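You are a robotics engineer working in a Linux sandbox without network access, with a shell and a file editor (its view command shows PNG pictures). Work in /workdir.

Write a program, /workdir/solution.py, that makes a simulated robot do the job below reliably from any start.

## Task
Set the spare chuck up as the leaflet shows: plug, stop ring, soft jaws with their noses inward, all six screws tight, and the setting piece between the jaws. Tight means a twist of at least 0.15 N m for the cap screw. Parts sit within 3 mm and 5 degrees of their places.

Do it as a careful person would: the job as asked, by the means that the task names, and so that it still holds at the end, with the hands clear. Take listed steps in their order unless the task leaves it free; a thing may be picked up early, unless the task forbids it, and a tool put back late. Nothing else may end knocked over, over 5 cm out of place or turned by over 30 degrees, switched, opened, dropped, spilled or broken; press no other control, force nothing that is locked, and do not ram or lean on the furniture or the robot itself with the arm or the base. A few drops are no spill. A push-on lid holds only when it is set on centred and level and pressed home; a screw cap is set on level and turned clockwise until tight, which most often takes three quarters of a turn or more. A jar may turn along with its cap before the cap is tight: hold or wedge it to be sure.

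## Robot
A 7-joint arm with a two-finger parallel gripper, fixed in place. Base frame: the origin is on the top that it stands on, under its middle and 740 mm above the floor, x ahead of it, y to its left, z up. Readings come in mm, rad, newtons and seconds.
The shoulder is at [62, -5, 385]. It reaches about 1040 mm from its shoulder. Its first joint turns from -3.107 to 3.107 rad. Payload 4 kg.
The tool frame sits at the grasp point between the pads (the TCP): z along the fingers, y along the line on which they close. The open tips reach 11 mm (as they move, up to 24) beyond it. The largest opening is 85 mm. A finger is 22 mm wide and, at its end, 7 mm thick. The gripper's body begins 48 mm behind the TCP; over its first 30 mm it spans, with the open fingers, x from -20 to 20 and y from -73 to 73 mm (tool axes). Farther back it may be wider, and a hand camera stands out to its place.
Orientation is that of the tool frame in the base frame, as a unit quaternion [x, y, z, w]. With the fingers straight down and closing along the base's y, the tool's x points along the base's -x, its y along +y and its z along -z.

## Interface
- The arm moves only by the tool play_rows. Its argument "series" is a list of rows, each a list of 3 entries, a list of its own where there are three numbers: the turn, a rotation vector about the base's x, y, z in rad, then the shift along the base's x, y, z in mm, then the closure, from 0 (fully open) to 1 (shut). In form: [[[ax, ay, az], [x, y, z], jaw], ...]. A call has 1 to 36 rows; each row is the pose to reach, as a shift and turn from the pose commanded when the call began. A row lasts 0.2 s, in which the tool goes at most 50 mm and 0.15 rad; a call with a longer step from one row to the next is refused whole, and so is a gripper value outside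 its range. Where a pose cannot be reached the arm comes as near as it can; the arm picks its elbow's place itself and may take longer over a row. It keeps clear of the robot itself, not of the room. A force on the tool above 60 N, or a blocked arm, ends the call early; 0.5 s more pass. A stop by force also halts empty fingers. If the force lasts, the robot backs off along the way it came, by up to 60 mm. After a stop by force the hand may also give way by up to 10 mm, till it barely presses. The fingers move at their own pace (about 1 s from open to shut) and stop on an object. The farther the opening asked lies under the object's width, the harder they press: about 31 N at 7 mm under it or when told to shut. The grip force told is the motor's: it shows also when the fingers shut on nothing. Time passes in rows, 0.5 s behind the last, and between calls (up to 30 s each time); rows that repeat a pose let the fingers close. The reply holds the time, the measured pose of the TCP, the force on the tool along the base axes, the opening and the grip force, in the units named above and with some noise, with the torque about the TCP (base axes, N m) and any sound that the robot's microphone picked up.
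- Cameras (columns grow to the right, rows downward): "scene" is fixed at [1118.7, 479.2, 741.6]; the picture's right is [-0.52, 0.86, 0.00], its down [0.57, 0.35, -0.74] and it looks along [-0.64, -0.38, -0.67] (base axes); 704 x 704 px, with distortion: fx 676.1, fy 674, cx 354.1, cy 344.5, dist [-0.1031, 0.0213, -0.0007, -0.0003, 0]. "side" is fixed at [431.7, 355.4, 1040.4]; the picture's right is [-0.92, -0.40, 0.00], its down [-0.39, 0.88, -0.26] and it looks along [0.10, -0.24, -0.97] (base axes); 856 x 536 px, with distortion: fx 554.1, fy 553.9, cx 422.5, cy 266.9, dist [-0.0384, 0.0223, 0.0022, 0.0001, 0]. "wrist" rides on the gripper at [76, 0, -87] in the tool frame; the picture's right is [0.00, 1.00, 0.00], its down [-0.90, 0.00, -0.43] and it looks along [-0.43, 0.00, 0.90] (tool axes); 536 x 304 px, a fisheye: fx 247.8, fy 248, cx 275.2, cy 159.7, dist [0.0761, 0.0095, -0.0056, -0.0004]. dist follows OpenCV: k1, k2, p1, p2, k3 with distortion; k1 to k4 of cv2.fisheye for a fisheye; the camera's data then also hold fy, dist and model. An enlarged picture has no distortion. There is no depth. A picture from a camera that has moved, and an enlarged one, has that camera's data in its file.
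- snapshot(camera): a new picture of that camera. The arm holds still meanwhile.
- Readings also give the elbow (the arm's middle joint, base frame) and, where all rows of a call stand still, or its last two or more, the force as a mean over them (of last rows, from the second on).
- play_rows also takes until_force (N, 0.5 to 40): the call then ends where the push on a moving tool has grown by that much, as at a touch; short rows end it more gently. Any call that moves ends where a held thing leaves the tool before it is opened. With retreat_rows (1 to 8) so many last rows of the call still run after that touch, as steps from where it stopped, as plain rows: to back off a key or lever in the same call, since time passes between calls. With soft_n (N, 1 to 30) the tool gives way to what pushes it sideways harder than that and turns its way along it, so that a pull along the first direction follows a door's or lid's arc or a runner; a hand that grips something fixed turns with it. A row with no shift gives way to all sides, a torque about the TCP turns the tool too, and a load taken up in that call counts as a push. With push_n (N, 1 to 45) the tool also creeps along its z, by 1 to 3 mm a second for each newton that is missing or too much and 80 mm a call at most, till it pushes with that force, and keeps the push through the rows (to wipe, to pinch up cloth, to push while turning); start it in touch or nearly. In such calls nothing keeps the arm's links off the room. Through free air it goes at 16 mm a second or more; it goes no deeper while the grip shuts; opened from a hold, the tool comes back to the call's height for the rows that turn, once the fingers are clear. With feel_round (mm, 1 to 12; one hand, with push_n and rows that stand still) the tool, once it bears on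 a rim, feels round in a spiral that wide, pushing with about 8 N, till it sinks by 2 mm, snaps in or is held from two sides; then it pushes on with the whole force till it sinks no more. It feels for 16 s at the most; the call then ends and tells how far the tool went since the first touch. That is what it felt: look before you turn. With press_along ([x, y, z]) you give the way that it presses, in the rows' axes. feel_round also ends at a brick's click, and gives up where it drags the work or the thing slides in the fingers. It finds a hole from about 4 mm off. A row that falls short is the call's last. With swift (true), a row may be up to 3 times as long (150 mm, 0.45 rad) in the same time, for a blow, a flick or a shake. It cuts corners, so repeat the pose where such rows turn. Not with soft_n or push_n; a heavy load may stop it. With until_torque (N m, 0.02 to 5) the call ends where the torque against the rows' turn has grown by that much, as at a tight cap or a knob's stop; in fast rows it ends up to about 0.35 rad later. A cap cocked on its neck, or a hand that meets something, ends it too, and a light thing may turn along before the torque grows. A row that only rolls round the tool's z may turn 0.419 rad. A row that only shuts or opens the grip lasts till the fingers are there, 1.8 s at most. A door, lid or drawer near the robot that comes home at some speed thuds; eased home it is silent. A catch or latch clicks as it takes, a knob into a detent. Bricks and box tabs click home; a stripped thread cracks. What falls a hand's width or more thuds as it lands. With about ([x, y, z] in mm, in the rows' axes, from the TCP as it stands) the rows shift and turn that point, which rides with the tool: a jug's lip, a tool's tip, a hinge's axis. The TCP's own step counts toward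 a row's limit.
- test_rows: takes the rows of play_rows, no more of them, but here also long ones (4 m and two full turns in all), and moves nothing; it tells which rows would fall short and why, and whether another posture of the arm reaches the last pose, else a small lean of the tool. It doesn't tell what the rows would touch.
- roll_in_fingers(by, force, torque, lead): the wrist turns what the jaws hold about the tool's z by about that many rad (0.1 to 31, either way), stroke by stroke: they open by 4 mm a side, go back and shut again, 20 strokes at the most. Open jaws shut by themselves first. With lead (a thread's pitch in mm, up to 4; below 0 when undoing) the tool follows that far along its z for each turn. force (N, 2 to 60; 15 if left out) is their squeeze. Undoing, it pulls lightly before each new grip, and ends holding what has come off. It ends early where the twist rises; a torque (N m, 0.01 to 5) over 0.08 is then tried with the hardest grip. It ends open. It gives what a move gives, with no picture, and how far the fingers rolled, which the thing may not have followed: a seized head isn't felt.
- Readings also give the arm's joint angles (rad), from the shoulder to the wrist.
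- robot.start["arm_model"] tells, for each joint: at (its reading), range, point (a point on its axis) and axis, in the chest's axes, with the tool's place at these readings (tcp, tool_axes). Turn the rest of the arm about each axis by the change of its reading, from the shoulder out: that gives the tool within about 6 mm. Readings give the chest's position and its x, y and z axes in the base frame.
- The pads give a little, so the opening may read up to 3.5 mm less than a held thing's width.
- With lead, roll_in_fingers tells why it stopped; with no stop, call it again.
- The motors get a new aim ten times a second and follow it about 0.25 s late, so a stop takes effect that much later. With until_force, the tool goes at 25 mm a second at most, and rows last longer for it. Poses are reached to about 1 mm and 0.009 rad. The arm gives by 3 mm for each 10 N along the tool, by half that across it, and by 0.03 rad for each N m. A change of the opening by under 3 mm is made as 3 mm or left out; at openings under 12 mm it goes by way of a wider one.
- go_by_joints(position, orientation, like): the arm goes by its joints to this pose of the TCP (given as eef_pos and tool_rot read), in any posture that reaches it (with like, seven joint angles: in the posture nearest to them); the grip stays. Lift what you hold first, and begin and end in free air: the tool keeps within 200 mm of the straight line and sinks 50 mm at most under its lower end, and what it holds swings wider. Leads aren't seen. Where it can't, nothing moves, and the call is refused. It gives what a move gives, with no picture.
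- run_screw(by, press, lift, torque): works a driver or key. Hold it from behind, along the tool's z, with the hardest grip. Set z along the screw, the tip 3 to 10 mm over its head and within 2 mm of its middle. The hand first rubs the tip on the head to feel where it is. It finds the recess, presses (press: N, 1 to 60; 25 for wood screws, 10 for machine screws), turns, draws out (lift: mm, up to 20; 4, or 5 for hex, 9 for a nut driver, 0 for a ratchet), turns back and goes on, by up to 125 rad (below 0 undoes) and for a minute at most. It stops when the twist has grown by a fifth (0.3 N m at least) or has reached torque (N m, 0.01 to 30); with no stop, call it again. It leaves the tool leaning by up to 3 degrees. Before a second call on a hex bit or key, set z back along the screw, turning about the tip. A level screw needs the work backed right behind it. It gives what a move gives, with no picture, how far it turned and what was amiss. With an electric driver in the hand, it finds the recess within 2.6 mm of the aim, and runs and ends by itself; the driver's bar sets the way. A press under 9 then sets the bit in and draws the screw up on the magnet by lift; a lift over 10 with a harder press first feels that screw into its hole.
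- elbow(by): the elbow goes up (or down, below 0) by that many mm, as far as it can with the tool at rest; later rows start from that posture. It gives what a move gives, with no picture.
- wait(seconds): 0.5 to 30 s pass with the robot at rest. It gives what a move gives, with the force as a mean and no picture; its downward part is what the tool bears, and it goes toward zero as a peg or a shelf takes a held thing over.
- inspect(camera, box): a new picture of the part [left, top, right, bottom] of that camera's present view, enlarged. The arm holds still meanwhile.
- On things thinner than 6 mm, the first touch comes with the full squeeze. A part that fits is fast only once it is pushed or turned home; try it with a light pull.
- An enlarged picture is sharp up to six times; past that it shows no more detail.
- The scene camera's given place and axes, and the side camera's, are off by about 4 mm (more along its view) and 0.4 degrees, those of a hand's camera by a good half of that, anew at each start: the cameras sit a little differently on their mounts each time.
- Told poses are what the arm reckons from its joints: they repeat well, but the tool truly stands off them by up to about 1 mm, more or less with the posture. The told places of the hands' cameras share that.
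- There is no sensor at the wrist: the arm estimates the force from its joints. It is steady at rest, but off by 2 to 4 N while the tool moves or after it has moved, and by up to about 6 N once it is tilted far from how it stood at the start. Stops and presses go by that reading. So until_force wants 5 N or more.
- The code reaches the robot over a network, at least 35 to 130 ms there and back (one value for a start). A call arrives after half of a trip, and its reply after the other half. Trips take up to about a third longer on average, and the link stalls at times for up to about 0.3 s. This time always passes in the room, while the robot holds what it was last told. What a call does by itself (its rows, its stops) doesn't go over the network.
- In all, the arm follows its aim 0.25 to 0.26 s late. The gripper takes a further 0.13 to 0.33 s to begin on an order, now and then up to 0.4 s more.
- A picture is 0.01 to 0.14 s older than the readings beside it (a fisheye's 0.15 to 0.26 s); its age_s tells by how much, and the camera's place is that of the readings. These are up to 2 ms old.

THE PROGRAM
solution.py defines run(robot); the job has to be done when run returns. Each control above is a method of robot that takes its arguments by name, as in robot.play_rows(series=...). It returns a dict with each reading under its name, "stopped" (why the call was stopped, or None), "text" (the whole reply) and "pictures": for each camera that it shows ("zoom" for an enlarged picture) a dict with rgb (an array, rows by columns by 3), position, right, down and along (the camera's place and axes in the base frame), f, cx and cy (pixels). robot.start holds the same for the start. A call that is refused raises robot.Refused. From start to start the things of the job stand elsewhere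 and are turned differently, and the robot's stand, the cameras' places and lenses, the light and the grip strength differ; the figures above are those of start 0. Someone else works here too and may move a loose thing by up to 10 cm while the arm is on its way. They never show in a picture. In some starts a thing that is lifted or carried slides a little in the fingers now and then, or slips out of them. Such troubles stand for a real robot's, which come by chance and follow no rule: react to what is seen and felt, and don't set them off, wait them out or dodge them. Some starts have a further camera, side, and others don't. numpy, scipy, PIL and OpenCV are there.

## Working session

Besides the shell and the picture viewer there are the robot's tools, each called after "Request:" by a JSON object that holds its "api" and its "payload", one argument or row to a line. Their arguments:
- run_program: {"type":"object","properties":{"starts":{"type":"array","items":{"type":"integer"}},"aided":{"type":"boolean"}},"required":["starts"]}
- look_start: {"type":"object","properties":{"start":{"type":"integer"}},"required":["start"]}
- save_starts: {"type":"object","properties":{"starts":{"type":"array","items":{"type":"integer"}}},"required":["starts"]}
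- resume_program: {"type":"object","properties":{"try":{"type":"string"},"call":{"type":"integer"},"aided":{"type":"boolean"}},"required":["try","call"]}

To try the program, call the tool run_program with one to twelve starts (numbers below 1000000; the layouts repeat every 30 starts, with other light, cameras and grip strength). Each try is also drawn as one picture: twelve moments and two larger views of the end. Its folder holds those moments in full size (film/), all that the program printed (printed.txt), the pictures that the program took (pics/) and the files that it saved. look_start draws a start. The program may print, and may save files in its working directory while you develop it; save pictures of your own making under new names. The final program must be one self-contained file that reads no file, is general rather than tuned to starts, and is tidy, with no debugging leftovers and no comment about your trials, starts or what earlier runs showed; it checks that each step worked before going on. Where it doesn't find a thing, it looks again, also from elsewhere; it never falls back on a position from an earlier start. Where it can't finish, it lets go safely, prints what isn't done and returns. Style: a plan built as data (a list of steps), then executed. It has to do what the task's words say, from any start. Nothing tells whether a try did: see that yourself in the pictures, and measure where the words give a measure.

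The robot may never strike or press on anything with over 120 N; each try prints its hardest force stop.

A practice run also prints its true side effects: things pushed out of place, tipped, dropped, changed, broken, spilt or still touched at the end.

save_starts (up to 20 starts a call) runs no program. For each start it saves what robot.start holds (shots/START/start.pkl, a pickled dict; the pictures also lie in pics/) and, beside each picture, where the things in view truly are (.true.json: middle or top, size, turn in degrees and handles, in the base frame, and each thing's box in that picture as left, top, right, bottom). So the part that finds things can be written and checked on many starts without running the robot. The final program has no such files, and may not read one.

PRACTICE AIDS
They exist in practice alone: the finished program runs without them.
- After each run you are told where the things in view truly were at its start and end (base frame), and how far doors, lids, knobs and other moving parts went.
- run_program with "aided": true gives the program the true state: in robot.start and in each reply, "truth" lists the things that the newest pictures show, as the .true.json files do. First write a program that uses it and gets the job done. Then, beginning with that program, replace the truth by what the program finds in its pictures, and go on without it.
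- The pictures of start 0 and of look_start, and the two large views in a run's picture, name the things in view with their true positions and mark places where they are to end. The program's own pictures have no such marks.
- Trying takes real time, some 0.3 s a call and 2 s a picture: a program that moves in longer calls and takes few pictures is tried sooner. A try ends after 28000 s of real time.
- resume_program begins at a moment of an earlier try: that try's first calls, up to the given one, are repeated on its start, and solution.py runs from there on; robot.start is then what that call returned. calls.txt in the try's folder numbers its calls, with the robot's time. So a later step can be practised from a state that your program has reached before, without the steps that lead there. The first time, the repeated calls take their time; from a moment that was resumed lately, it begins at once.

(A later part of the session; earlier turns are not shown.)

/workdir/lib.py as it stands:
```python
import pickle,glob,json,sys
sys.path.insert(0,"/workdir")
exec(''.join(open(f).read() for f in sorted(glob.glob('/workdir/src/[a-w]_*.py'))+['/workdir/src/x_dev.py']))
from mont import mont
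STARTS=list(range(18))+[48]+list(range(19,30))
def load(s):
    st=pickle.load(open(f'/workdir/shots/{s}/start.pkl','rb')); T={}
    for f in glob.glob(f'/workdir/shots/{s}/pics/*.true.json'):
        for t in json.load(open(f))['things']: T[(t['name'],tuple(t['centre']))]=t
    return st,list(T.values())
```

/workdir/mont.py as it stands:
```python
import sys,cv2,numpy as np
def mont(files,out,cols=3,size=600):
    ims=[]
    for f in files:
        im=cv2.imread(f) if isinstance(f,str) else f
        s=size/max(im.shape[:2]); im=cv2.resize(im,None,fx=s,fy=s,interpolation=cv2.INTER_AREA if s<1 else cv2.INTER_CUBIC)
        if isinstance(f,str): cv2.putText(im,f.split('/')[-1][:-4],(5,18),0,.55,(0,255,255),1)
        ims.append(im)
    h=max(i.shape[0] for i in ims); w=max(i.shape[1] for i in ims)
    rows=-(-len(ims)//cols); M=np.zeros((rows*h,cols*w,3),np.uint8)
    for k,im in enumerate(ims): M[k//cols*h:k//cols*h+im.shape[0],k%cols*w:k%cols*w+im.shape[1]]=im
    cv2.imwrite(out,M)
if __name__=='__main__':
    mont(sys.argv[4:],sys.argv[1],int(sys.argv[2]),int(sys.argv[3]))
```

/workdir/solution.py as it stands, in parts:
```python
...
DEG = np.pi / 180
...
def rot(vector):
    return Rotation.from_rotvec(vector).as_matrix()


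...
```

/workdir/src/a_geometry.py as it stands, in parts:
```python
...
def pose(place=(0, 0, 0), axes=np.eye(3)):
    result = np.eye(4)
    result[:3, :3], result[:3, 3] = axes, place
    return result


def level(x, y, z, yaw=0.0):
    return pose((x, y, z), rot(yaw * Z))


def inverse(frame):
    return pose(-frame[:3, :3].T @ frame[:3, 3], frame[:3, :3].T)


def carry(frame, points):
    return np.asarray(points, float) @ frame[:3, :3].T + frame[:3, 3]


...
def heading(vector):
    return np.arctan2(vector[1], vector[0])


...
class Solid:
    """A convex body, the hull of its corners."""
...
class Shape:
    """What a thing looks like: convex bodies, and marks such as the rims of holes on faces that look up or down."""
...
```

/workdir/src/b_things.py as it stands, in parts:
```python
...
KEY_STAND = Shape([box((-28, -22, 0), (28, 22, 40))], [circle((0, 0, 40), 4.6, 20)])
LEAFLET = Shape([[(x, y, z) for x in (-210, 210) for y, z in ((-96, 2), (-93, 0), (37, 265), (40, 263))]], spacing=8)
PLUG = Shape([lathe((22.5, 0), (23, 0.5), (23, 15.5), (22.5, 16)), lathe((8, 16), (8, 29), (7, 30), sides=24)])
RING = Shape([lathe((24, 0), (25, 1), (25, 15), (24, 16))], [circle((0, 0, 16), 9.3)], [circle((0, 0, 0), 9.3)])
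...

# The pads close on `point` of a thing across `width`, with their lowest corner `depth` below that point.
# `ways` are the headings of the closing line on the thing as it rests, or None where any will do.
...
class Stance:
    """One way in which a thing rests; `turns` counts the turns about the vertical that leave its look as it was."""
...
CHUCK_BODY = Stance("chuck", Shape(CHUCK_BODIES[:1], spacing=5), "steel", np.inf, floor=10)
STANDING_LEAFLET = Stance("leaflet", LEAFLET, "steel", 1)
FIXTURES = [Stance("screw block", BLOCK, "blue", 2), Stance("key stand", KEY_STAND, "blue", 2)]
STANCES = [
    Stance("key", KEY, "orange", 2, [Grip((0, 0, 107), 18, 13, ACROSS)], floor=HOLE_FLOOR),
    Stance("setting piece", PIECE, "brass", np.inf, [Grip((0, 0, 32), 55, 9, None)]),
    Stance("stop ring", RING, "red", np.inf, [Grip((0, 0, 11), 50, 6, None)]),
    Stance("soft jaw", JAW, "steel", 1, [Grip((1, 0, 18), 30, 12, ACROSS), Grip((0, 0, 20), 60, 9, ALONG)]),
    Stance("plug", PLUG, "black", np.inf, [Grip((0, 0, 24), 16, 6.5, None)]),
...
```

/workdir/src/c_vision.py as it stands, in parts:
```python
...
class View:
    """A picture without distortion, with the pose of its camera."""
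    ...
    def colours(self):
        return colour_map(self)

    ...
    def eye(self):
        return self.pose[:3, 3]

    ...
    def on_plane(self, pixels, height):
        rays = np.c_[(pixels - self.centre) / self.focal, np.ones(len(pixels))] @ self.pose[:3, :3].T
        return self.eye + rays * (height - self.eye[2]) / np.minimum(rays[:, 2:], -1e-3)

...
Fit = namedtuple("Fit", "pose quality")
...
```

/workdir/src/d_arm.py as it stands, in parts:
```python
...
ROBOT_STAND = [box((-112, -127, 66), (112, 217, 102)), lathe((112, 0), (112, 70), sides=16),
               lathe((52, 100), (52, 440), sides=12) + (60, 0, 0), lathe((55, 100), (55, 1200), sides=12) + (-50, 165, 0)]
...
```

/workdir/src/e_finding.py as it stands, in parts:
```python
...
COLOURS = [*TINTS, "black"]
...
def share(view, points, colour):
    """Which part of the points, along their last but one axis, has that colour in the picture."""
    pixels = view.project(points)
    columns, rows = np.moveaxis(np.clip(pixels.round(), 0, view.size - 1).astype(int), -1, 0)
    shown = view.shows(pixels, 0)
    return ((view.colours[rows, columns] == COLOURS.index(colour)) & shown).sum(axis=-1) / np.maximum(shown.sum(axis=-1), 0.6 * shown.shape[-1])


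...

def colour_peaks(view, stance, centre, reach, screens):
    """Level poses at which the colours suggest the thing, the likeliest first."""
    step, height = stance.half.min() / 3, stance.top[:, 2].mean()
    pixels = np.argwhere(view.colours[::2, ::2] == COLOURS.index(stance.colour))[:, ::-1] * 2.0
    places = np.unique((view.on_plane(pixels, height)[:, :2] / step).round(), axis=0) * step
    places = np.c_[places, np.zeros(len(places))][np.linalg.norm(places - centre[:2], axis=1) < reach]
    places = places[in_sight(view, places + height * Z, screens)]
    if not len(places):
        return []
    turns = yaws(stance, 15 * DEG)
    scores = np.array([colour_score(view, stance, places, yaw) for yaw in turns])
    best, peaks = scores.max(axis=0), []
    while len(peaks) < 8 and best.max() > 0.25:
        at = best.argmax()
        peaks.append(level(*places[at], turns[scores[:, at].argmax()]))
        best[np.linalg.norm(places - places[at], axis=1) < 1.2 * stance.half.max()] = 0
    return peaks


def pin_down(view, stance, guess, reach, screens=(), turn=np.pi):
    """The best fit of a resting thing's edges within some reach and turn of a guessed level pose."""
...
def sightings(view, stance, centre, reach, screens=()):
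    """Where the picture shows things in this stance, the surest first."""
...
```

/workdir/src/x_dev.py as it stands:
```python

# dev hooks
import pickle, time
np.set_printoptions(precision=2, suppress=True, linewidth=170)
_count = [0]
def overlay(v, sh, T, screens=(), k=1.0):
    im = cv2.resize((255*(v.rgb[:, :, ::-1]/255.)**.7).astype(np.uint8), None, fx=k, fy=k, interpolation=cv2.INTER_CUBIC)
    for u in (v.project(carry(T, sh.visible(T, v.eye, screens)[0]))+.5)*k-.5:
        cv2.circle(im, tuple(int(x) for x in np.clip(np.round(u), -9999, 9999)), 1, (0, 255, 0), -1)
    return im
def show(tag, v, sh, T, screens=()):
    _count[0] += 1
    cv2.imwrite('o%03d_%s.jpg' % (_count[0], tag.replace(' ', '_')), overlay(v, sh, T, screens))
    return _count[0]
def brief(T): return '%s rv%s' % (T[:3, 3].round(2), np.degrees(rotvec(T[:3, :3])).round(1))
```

View /workdir/tmp/a.png

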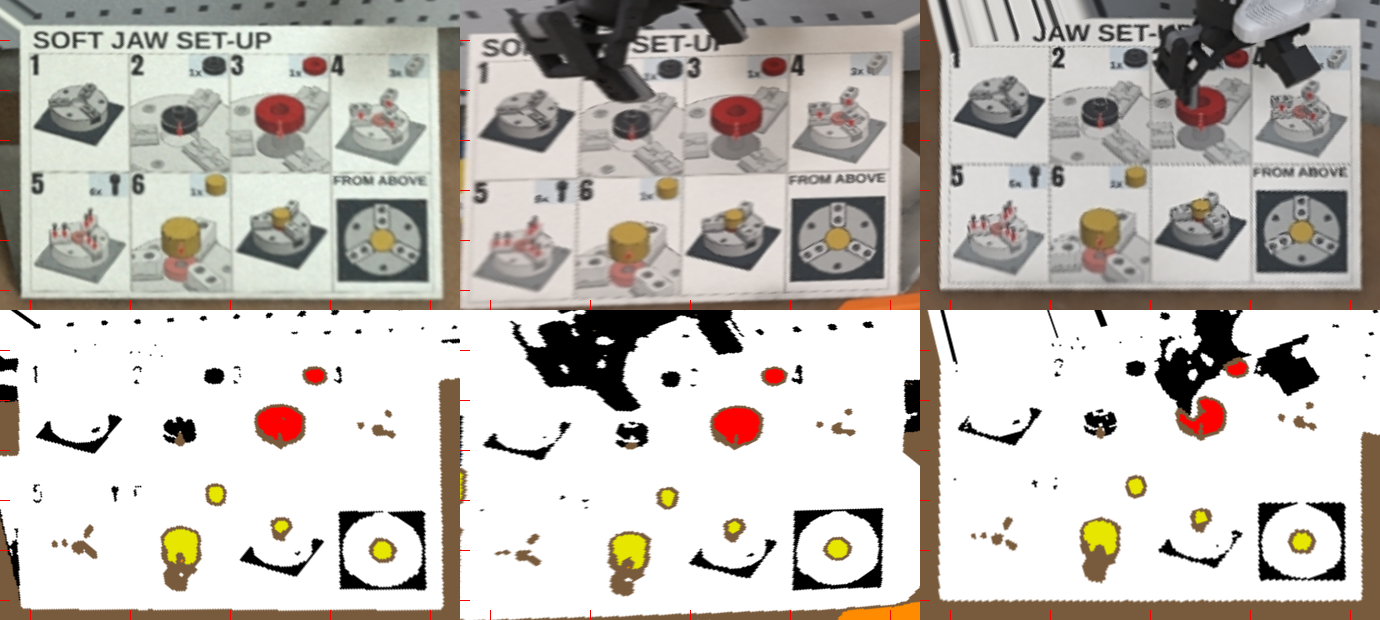

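```bash
cd /workdir; python3 - <<'EOF'
p='src/b_things.py'; s=open(p).read()
s=s.replace('''LEAFLET = Shape([[(x, y, z) for x in (-210, 210) for y, z in ((-96, 2), (-93, 0), (37, 265), (40, 263))]], spacing=8)
''','')
s=s.replace('''STANDING_LEAFLET = Stance("leaflet", LEAFLET, "steel", 1)
''','')
s=s.replace('''# The pads close on''','''# The leaflet is a leaning board; its origin lies in the middle of its lower edge.
LEAFLET = Solid([(x, y, z) for x in (-215, 215) for y, z in ((-4, 0), (130, 268), (195, 0))])
LEAFLET_SPOTS = [(colour, np.array([(x, z / 2, z) for x, z in spots])) for colour, spots in (
    ("brass", [(-50, 66), (-60, 64), (-40, 64), (152, 57), (-15, 112), (51, 81)]),
    ("red", [(50, 184), (36, 184), (64, 184), (85, 231)]),
    ("steel", [(x, z) for x in range(-200, 201, 40) for z in (5, 120)]))] + [
    ("bench", np.array([(x, -10, 0) for x in range(-200, 201, 20)]))]

# The pads close on''')
open(p,'w').write(s)
p='src/e_finding.py'; s=open(p).read()
s=s.replace('''    pixels = np.argwhere(view.colours[::2, ::2] == COLOURS.index(stance.colour))[:, ::-1] * 2.0
    places = np.unique((view.on_plane(pixels, height)[:, :2] / step).round(), axis=0) * step
    places = np.c_[places, np.zeros(len(places))][np.linalg.norm(places - centre[:2], axis=1) < reach]
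''','''    places = under_colour(view, stance.colour, height, step, centre, reach)
''')
s=s.replace('''def colour_peaks(''','''def under_colour(view, colour, height, step, centre, reach):
    """Places on the bench, near the centre, over which that colour would lie if it were at that height."""
    pixels = np.argwhere(view.colours[::2, ::2] == COLOURS.index(colour))[:, ::-1] * 2.0
    places = np.unique((view.on_plane(pixels, height) / step).round(), axis=0) * (step, step, 0)
    return places[np.linalg.norm((places - centre)[:, :2], axis=1) < reach]


def colour_peaks(''')
s+='''

def find_leaflet(view, centre):
    """The leaflet's pose and how well its drawings and its lower edge fit there."""
    anchor = LEAFLET_SPOTS[0][1][0]
    places = under_colour(view, "brass", anchor[2], 4, centre, 600)
    best = Fit(None, 0.0)
    for yaw in np.arange(0, 360, 1.5) * DEG if len(places) else ():
        origins = places - rot(yaw * Z) @ (anchor * (1, 1, 0))
        scores = np.prod([(share(view, origins[:, None] + spots @ rot(yaw * Z).T, colour) + 0.2) / 1.2
                          for colour, spots in LEAFLET_SPOTS], axis=0)
        if scores.max() > best.quality:
            best = Fit(level(*origins[scores.argmax()], yaw), scores.max())
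    return best
'''
open(p,'w').write(s)
EOF
cat > tmp/m.py <<'EOF'
exec(open('/workdir/lib.py').read())
names={'key':'t-handle hex key','plug':'bore plug','screw':'cap screw'}
W={}
for s in STARTS:
    st,T=load(s); v=View(st['pictures']['scene']); t0=time.time()
    c=sightings(v,CHUCK_BODY,np.zeros(3),1000)[0]; C=c.pose[:3,3]
    l=find_leaflet(v,C); tl=[t for t in T if t['name']=='leaflet']
    e=[(inverse(level(*t['centre'][:2],0,t['yaw']*DEG)@level(0,-96,0))@l.pose) for t in tl]
    P=pin_down(v,PLATE_STANCE,level(*C[:2],0),8) if 0 else None
    line_='%d leaf %.2f %s |'%(s,l.quality,[(x[:2,3].round().tolist(),round(np.degrees(heading(x[:3,0])))) for x in e])
    scr=[(LEAFLET,l.pose)]+[(Solid(b),np.eye(4)) for b in ROBOT_STAND]+[(CHUCK_BODY.shape.solids[0],c.pose)]
    for S in FIXTURES+STANCES:
        f=sightings(v,S,C,560,scr); tr=[np.array(t['centre']) for t in T if t['name']==names.get(S.name,S.name) and (S.name!='screw' or t['tilt']>30)]
        good=[];bad=[]
        for x in f:
            d=[np.linalg.norm((carry(x.pose,S.shape.middle)-t)[:2]) for t in tr]
            (good if (d and min(d)<25) or S in FIXTURES else bad).append('%.2f'%x.score)
        line_+=' %s %s%s%s;'%(S.name.split()[-1],','.join(good[:3]),'' if S in FIXTURES or len(good)>=len(tr) else ' MISS',' x'+bad[0] if bad else '')
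    print(line_,round(time.time()-t0,1))
EOF
python3 tmp/m.py
```

```text
0 leaf 1.00 [] | block 0.74,0.37,0.23; stand 0.52,0.33,0.22; key 0.78 x0.18; piece 0.51 x0.19; ring 0.60,0.60,0.23 x0.16; jaw 0.76,0.69,0.69 x0.32; plug 0.73 x0.18; screw  x0.51; 7.8
1 leaf 1.00 [([-4.0, 11.0], 1)] | block 0.61,0.47,0.16; stand 0.52,0.33,0.27; key 0.69,0.38 x0.01; piece 0.09 x0.17; ring 0.53,0.30,0.27; jaw 0.82,0.66,0.60 x0.26; plug 0.77 x0.20; screw  x0.46; 9.5
2 leaf 1.00 [([4.0, 3.0], -1)] | block 0.73,0.21,0.21; stand 0.63,0.35,0.32; key 0.78; piece 0.66,0.62,0.62 x0.21; ring 0.79,0.78; jaw 0.72,0.64,0.63 x0.31; plug 0.65 x0.24; screw  x0.48; 9.1
3 leaf 1.00 [] | block 0.86,0.22,0.19; stand 0.61,0.27,0.26; key  x0.74; piece 0.57,0.27,0.12 x0.32; ring 0.59,0.59; jaw 0.78,0.75,0.71 x0.33; plug 0.64 x0.20; screw  x0.36; 12.3
4 leaf 1.00 [([1.0, 4.0], -2)] | block 0.76,0.23,0.16; stand 0.57,0.24,0.24; key 0.69 x0.17; piece 0.60,0.59 x0.27; ring 0.56,0.55; jaw 0.77,0.70,0.65 x0.28; plug 0.60 x0.22; screw  x0.43; 10.9
5 leaf 1.00 [([3.0, 2.0], 0)] | block 0.62,0.29,0.17; stand 0.56,0.30,0.27; key 0.72 x0.12; piece 0.62,0.58 x0.13; ring 0.73,0.72; jaw 0.72,0.71,0.62 x0.29; plug 0.75 x0.18; screw  x0.51; 9.6
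6 leaf 0.92 [] | block 0.62,0.28; stand 0.63,0.34,0.26; key 0.55; piece 0.60 x0.27; ring 0.59,0.57,0.51 x0.44; jaw 0.72,0.65,0.61 x0.30; plug 0.36 x0.22; screw  x0.51; 10.0
7 leaf 0.96 [([-3.0, -3.0], 0)] | block 0.60,0.28,0.15; stand 0.62,0.62,0.30; key 0.77 x0.20; piece 0.60 x0.21; ring 0.78,0.75; jaw 0.75,0.74,0.73 x0.33; plug 0.70 x0.20; screw  x0.33; 10.6
8 leaf 1.00 [] | block 0.63,0.37,0.16; stand 0.48,0.48,0.18; key  x0.58; piece 0.48,0.14 x0.29; ring 0.51,0.48,0.24; jaw 0.68,0.66,0.61 x0.31; plug 0.71 x0.19; screw  MISS x0.39; 13.2
9 leaf 0.88 [([-12.0, -1.0], 0)] | block 0.52,0.20,0.12; stand 0.50,0.20,0.19; key 0.58 x0.15; piece 0.26; ring 0.53,0.33; jaw 0.73,0.71,0.64 x0.27; plug 0.68 x0.20; screw  x0.39; 8.6
10 leaf 1.00 [([-4.0, 13.0], 0)] | block 0.70,0.25,0.23; stand 0.55,0.28,0.27; key 0.79,0.42 x0.11; piece 0.62 x0.15; ring 0.70,0.43,0.13; jaw 0.74,0.69,0.63 x0.24; plug 0.73 x0.21; screw  x0.51; 8.4
11 leaf 0.96 [([-7.0, 3.0], 0)] | block 0.58,0.40,0.26; stand 0.59,0.21,0.21; key 0.72,0.42; piece 0.61,0.17 x0.14; ring 0.63,0.56,0.14; jaw 0.60,0.59,0.57 x0.28; plug 0.84 x0.16; screw  x0.54; 8.8
12 leaf 1.00 [] | block 0.60,0.38,0.03; stand 0.50,0.34,0.23; key 0.67,0.26 x0.18; piece 0.61,0.58,0.58 x0.20; ring 0.59,0.38,0.18; jaw 0.75,0.74,0.68 x0.19; plug 0.78 x0.20; screw  x0.47; 11.2
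13 leaf 0.85 [] | block 0.68,0.25,0.08; stand 0.71,0.23,0.22; key 0.57; piece 0.58,0.57 x0.26; ring 0.59,0.57 x0.51; jaw 0.87,0.74,0.70 x0.31; plug 0.64 x0.17; screw  x0.40; 9.7
14 leaf 1.00 [([-14.0, -6.0], 0)] | block 0.54,0.35,0.02; stand 0.51,0.30,0.24; key 0.73 x0.10; piece 0.18 x0.19; ring 0.66,0.64,0.27; jaw 0.78,0.75,0.73 x0.27; plug 0.73 x0.16; screw  x0.47; 9.1
15 leaf 1.00 [] | block 0.55,0.53,0.30; stand 0.49,0.35,0.23; key 0.58 x0.11; piece 0.25 x0.24; ring 0.56,0.56,0.27; jaw 0.78,0.61,0.58 x0.30; plug 0.78 x0.23; screw  x0.47; 10.9
16 leaf 0.92 [] | block 0.74,0.24,0.13; stand 0.63,0.63,0.25; key 0.73 x0.14; piece 0.67 x0.17; ring 0.72,0.49,0.16; jaw 0.75,0.67,0.66 x0.33; plug 0.72 x0.19; screw  x0.45; 8.6
17 leaf 0.30 [([-11.0, -0.0], -1)] | block 0.71,0.25,0.21; stand 0.53,0.52,0.19; key 0.74; piece 0.57,0.56 x0.31; ring 0.53,0.50,0.48; jaw 0.81,0.74,0.74 x0.18; plug 0.61 x0.22; screw  x0.34; 8.5
48 leaf 0.92 [] | block 0.50,0.33,0.02; stand 0.57,0.24,0.24; key 0.63 x0.12; piece 0.38 x0.22; ring 0.66,0.64,0.63; jaw 0.83,0.63,0.60 x0.29; plug 0.69 x0.20; screw  x0.43; 12.8
19 leaf 1.00 [] | block 0.69,0.25,0.17; stand 0.60,0.60,0.33; key  x0.72; piece 0.56,0.55,0.17 x0.36; ring 0.76,0.10,0.09; jaw 0.73,0.68,0.65 x0.29; plug 0.81 x0.20; screw  x0.44; 8.5
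20 leaf 1.00 [] | block 0.65,0.41,0.19; stand 0.65,0.65,0.43; key 0.69,0.34 x0.05; piece 0.15,0.13 x0.09; ring 0.66,0.64 x0.16; jaw 0.81,0.76,0.67 x0.31; plug 0.78 x0.18; screw  MISS x0.42; 7.7
21 leaf 1.00 [] | block 0.76,0.34,0.03; stand 0.65,0.37,0.34; key 0.73 x0.35; piece 0.56,0.54,0.17 x0.26; ring 0.76,0.75,0.18; jaw 0.73,0.72,0.64 x0.30; plug 0.83 x0.22; screw  x0.48; 8.4
22 leaf 0.79 [([-8.0, 1.0], -1)] | block 0.69,0.27,0.14; stand 0.49,0.48,0.22; key 0.68; piece 0.60,0.56,0.21 x0.17; ring 0.53,0.51,0.45; jaw 0.86,0.72,0.71 x0.34; plug 0.62 x0.21; screw  x0.51; 12.1
23 leaf 1.00 [] | block 0.49,0.29,0.10; stand 0.52,0.29,0.24; key 0.74 x0.08; piece 0.54,0.09,0.07 x0.15; ring 0.69,0.66,0.11; jaw 0.73,0.68,0.64 x0.28; plug 0.72 x0.20; screw  x0.54; 8.3
24 leaf 0.81 [([-2.0, 10.0], -1)] | block 0.83,0.23,0.17; stand 0.67,0.67,0.27; key 0.74 x0.06; piece 0.63 x0.11; ring 0.63,0.59,0.47; jaw 0.75,0.75,0.64 x0.38; plug 0.69 x0.21; screw  x0.41; 9.2
25 leaf 1.00 [([0.0, 1.0], 1)] | block 0.56,0.41,0.20; stand 0.56,0.29,0.26; key 0.71 x0.41; piece 0.66,0.63 x0.30; ring 0.65,0.60,0.18; jaw 0.70,0.70,0.61 x0.34; plug 0.77 x0.18; screw  x0.41; 11.6
26 leaf 1.00 [] | block 0.54,0.39,0.20; stand 0.56,0.27,0.22; key 0.66 x0.09; piece 0.26 x0.30; ring 0.56,0.25,0.11; jaw 0.85,0.76,0.59 x0.27; plug 0.78 x0.17; screw  x0.49; 10.1
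27 leaf 1.00 [([-16.0, 6.0], -1)] | block 0.56,0.28,0.17; stand 0.60,0.59,0.30; key 0.56; piece  MISS x0.26; ring 0.76,0.75,0.20 x0.20; jaw 0.70,0.68,0.58 x0.26; plug 0.78 x0.16; screw  x0.49; 8.3
28 leaf 1.00 [] | block 0.67,0.35,0.11; stand 0.63,0.29,0.29; key 0.64 x0.02; piece 0.47 x0.20; ring 0.74,0.73,0.16; jaw 0.70,0.68,0.64 x0.24; plug 0.73 x0.18; screw  x0.48; 10.1
29 leaf 1.00 [([-4.0, 3.0], -1)] | block 0.70,0.33,0.05; stand 0.63,0.33,0.32; key 0.71,0.42; piece 0.56,0.13 x0.14; ring 0.77,0.77,0.19; jaw 0.67,0.62,0.58 x0.34; plug 0.71 x0.23; screw  x0.45; 10.7
```

```bash
cd /workdir && cat build.sh && cat lib.py && wc -l src/* && cat src/a_geometry.py
```

```text
#!/bin/bash
# usage: build.sh exp file.py | dev | final
cd /workdir
case $1 in
 exp) cat src/[a-d]_*.py src/x_dev.py $2 > solution.py;;
 dev) cat src/[a-w]_*.py src/x_dev.py $2 > solution.py;;
 final) cat src/[a-w]_*.py > solution.py;;
esac
python3 -m py_compile solution.py && wc -l solution.py
import pickle,glob,json,sys
sys.path.insert(0,"/workdir")
exec(''.join(open(f).read() for f in sorted(glob.glob('/workdir/src/[a-w]_*.py'))+['/workdir/src/x_dev.py']))
from mont import mont
STARTS=list(range(18))+[48]+list(range(19,30))
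def load(s):
    st=pickle.load(open(f'/workdir/shots/{s}/start.pkl','rb')); T={}
    for f in glob.glob(f'/workdir/shots/{s}/pics/*.true.json'):
        for t in json.load(open(f))['things']: T[(t['name'],tuple(t['centre']))]=t
    return st,list(T.values())
  180 src/a_geometry.py
   96 src/b_things.py
  152 src/c_vision.py
  195 src/d_arm.py
  117 src/e_finding.py
   15 src/x_dev.py
  755 total
"""Sets up the spare chuck: plug, stop ring, soft jaws, six tight screws and the setting piece.

Lengths are in mm and angles in rad. A pose is a 4 x 4 matrix, in the base frame unless it says otherwise.
"""
import functools
import itertools
from collections import namedtuple

import cv2
import numpy as np
from scipy.optimize import least_squares
from scipy.spatial import ConvexHull
from scipy.spatial.transform import Rotation

X, Y, Z = np.eye(3)
DEG = np.pi / 180


class Trouble(Exception):
    """A step did not work."""


# ---------------------------------------------------------------- geometry

def rot(vector):
    return Rotation.from_rotvec(vector).as_matrix()


def rotvec(matrix):
    return Rotation.from_matrix(matrix).as_rotvec()


def pose(place=(0, 0, 0), axes=np.eye(3)):
    result = np.eye(4)
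    result[:3, :3], result[:3, 3] = axes, place
    return result


def level(x, y, z, yaw=0.0):
    return pose((x, y, z), rot(yaw * Z))


def inverse(frame):
    return pose(-frame[:3, :3].T @ frame[:3, 3], frame[:3, :3].T)


def carry(frame, points):
    return np.asarray(points, float) @ frame[:3, :3].T + frame[:3, 3]


def shifted(frame, shift):
    return pose(frame[:3, 3] + shift, frame[:3, :3])


def turned(frame, vector, pivot):
    """The frame turned by a rotation vector about a point."""
    turn = rot(vector)
    return pose(pivot + turn @ (frame[:3, 3] - pivot), turn @ frame[:3, :3])


def unit(vector):
    return vector / np.maximum(np.linalg.norm(vector, axis=-1, keepdims=True), 1e-12)


def wrap(angle):
    return (angle + np.pi) % (2 * np.pi) - np.pi


def heading(vector):
    return np.arctan2(vector[1], vector[0])


def towards(angle):
    return np.array([np.cos(angle), np.sin(angle), 0.0])


def swing(start, end):
    """The shortest rotation vector that takes one direction to another."""
    axis = np.cross(start, end)
    return unit(axis) * np.arctan2(np.linalg.norm(axis), np.dot(start, end))


def angle_between(a, b):
    return np.arctan2(np.linalg.norm(np.cross(a, b)), np.dot(a, b))


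def apart(a, b):
    """The level distance between two poses."""
    return np.linalg.norm(a[:2, 3] - b[:2, 3])


def box(low, high):
    return np.array(list(itertools.product(*zip(low, high))), float)


def prism(outline, *heights):
    return np.array([(x, y, z) for x, y in outline for z in heights], float)


def lathe(*profile, sides=40):
    """The corners of a turned body with this profile of (radius, height)."""
    return np.array([r * towards(2 * np.pi * k / sides) + z * Z for r, z in profile for k in range(sides)])


def circle(centre, radius, count=24):
    """Points and tangents round a level circle."""
    spokes = np.array([towards(2 * np.pi * k / count) for k in range(count)])
    return np.asarray(centre, float) + radius * spokes, np.cross(Z, spokes)


def line(start, end, spacing=2.0):
    """Points and tangents along a straight edge."""
    start, end = np.asarray(start, float), np.asarray(end, float)
    count = max(1, int(np.linalg.norm(end - start) / spacing))
    shares = (np.arange(count)[:, None] + 0.5) / count
    return start + shares * (end - start), np.tile(unit(end - start), (count, 1))


class Solid:
    """A convex body, the hull of its corners."""

    def __init__(self, corners):
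        self.corners = np.asarray(corners, float)
        self.hull = ConvexHull(self.corners)
        self.planes = np.unique(self.hull.equations.round(4), axis=0)

    def clearance(self, points):
        """A lower bound for each point's distance from the body, below zero inside it."""
        return (points @ self.planes[:, :3].T + self.planes[:, 3]).max(axis=-1)

    def hides(self, points, eye):
        """Which of the points lie behind the body, as seen from the eye."""
        heights = points @ self.planes[:, :3].T + self.planes[:, 3] + 0.15
        slopes = (eye - points) @ self.planes[:, :3].T
        crossing = -heights / np.where(np.abs(slopes) < 1e-9, 1e-9, slopes)
        enters = np.where(slopes < 0, crossing, 0).max(axis=1)
        leaves = np.where(slopes >= 0, crossing, 1).min(axis=1)
        return np.maximum(enters, 0) < leaves

    def edges(self, spacing):
        """Points along the edges, their tangents and the normals of the two faces that meet there."""
        hull, found = self.hull, []
        for face, neighbours in enumerate(hull.neighbors):
            for corner, other in enumerate(neighbours):
                normals = hull.equations[[face, other], :3]
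                if face < other and normals[0] @ normals[1] < 0.9999:
                    points, tangents = line(*hull.points[np.delete(hull.simplices[face], corner)], spacing)
                    found.append(np.hstack([points, tangents, np.tile(normals.ravel(), (len(points), 1))]))
        return np.vstack(found)


class Shape:
    """What a thing looks like: convex bodies, and marks such as the rims of holes on faces that look up or down."""

    def __init__(self, bodies, marks=(), under=(), spacing=2.0, creases=True, outlined=None):
        self.solids = [Solid(body) for body in bodies]
        rows = [solid.edges(spacing) for solid in self.solids[:outlined]]
        plain = sum(len(row) for row in rows)
        for normal, group in ((Z, marks), (-Z, under)):
            rows += [np.hstack([p, t, np.tile(normal, (len(p), 2))]) for p, t in group]
        self.points, self.tangents, self.first, self.second = np.hsplit(np.vstack(rows), 4)
        self.drawn = creases & ((self.first * self.second).sum(axis=1) < 0.8)
        self.drawn[plain:] = True
        self.corners = np.vstack([solid.corners for solid in self.solids])
        self.middle = (self.corners.min(axis=0) + self.corners.max(axis=0)) / 2
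        self.radius = np.linalg.norm(self.corners - self.middle, axis=1).max()

    def visible(self, place, eye, screens=()):
        """The edge points and tangents that show from the eye; screens are (solid, pose) in the way."""
        own_eye = carry(inverse(place), eye)
        sight = own_eye - self.points
        first, second = (self.first * sight).sum(axis=1) > 0, (self.second * sight).sum(axis=1) > 0
        shown = (first != second) | (self.drawn & first)
        points, tangents = self.points[shown], self.tangents[shown]
        for solid, frame in [(solid, place) for solid in self.solids] + list(screens):
            into = inverse(frame)
            free = ~solid.hides(carry(into @ place, points), carry(into, eye))
            points, tangents = points[free], tangents[free]
        return points, tangents
```

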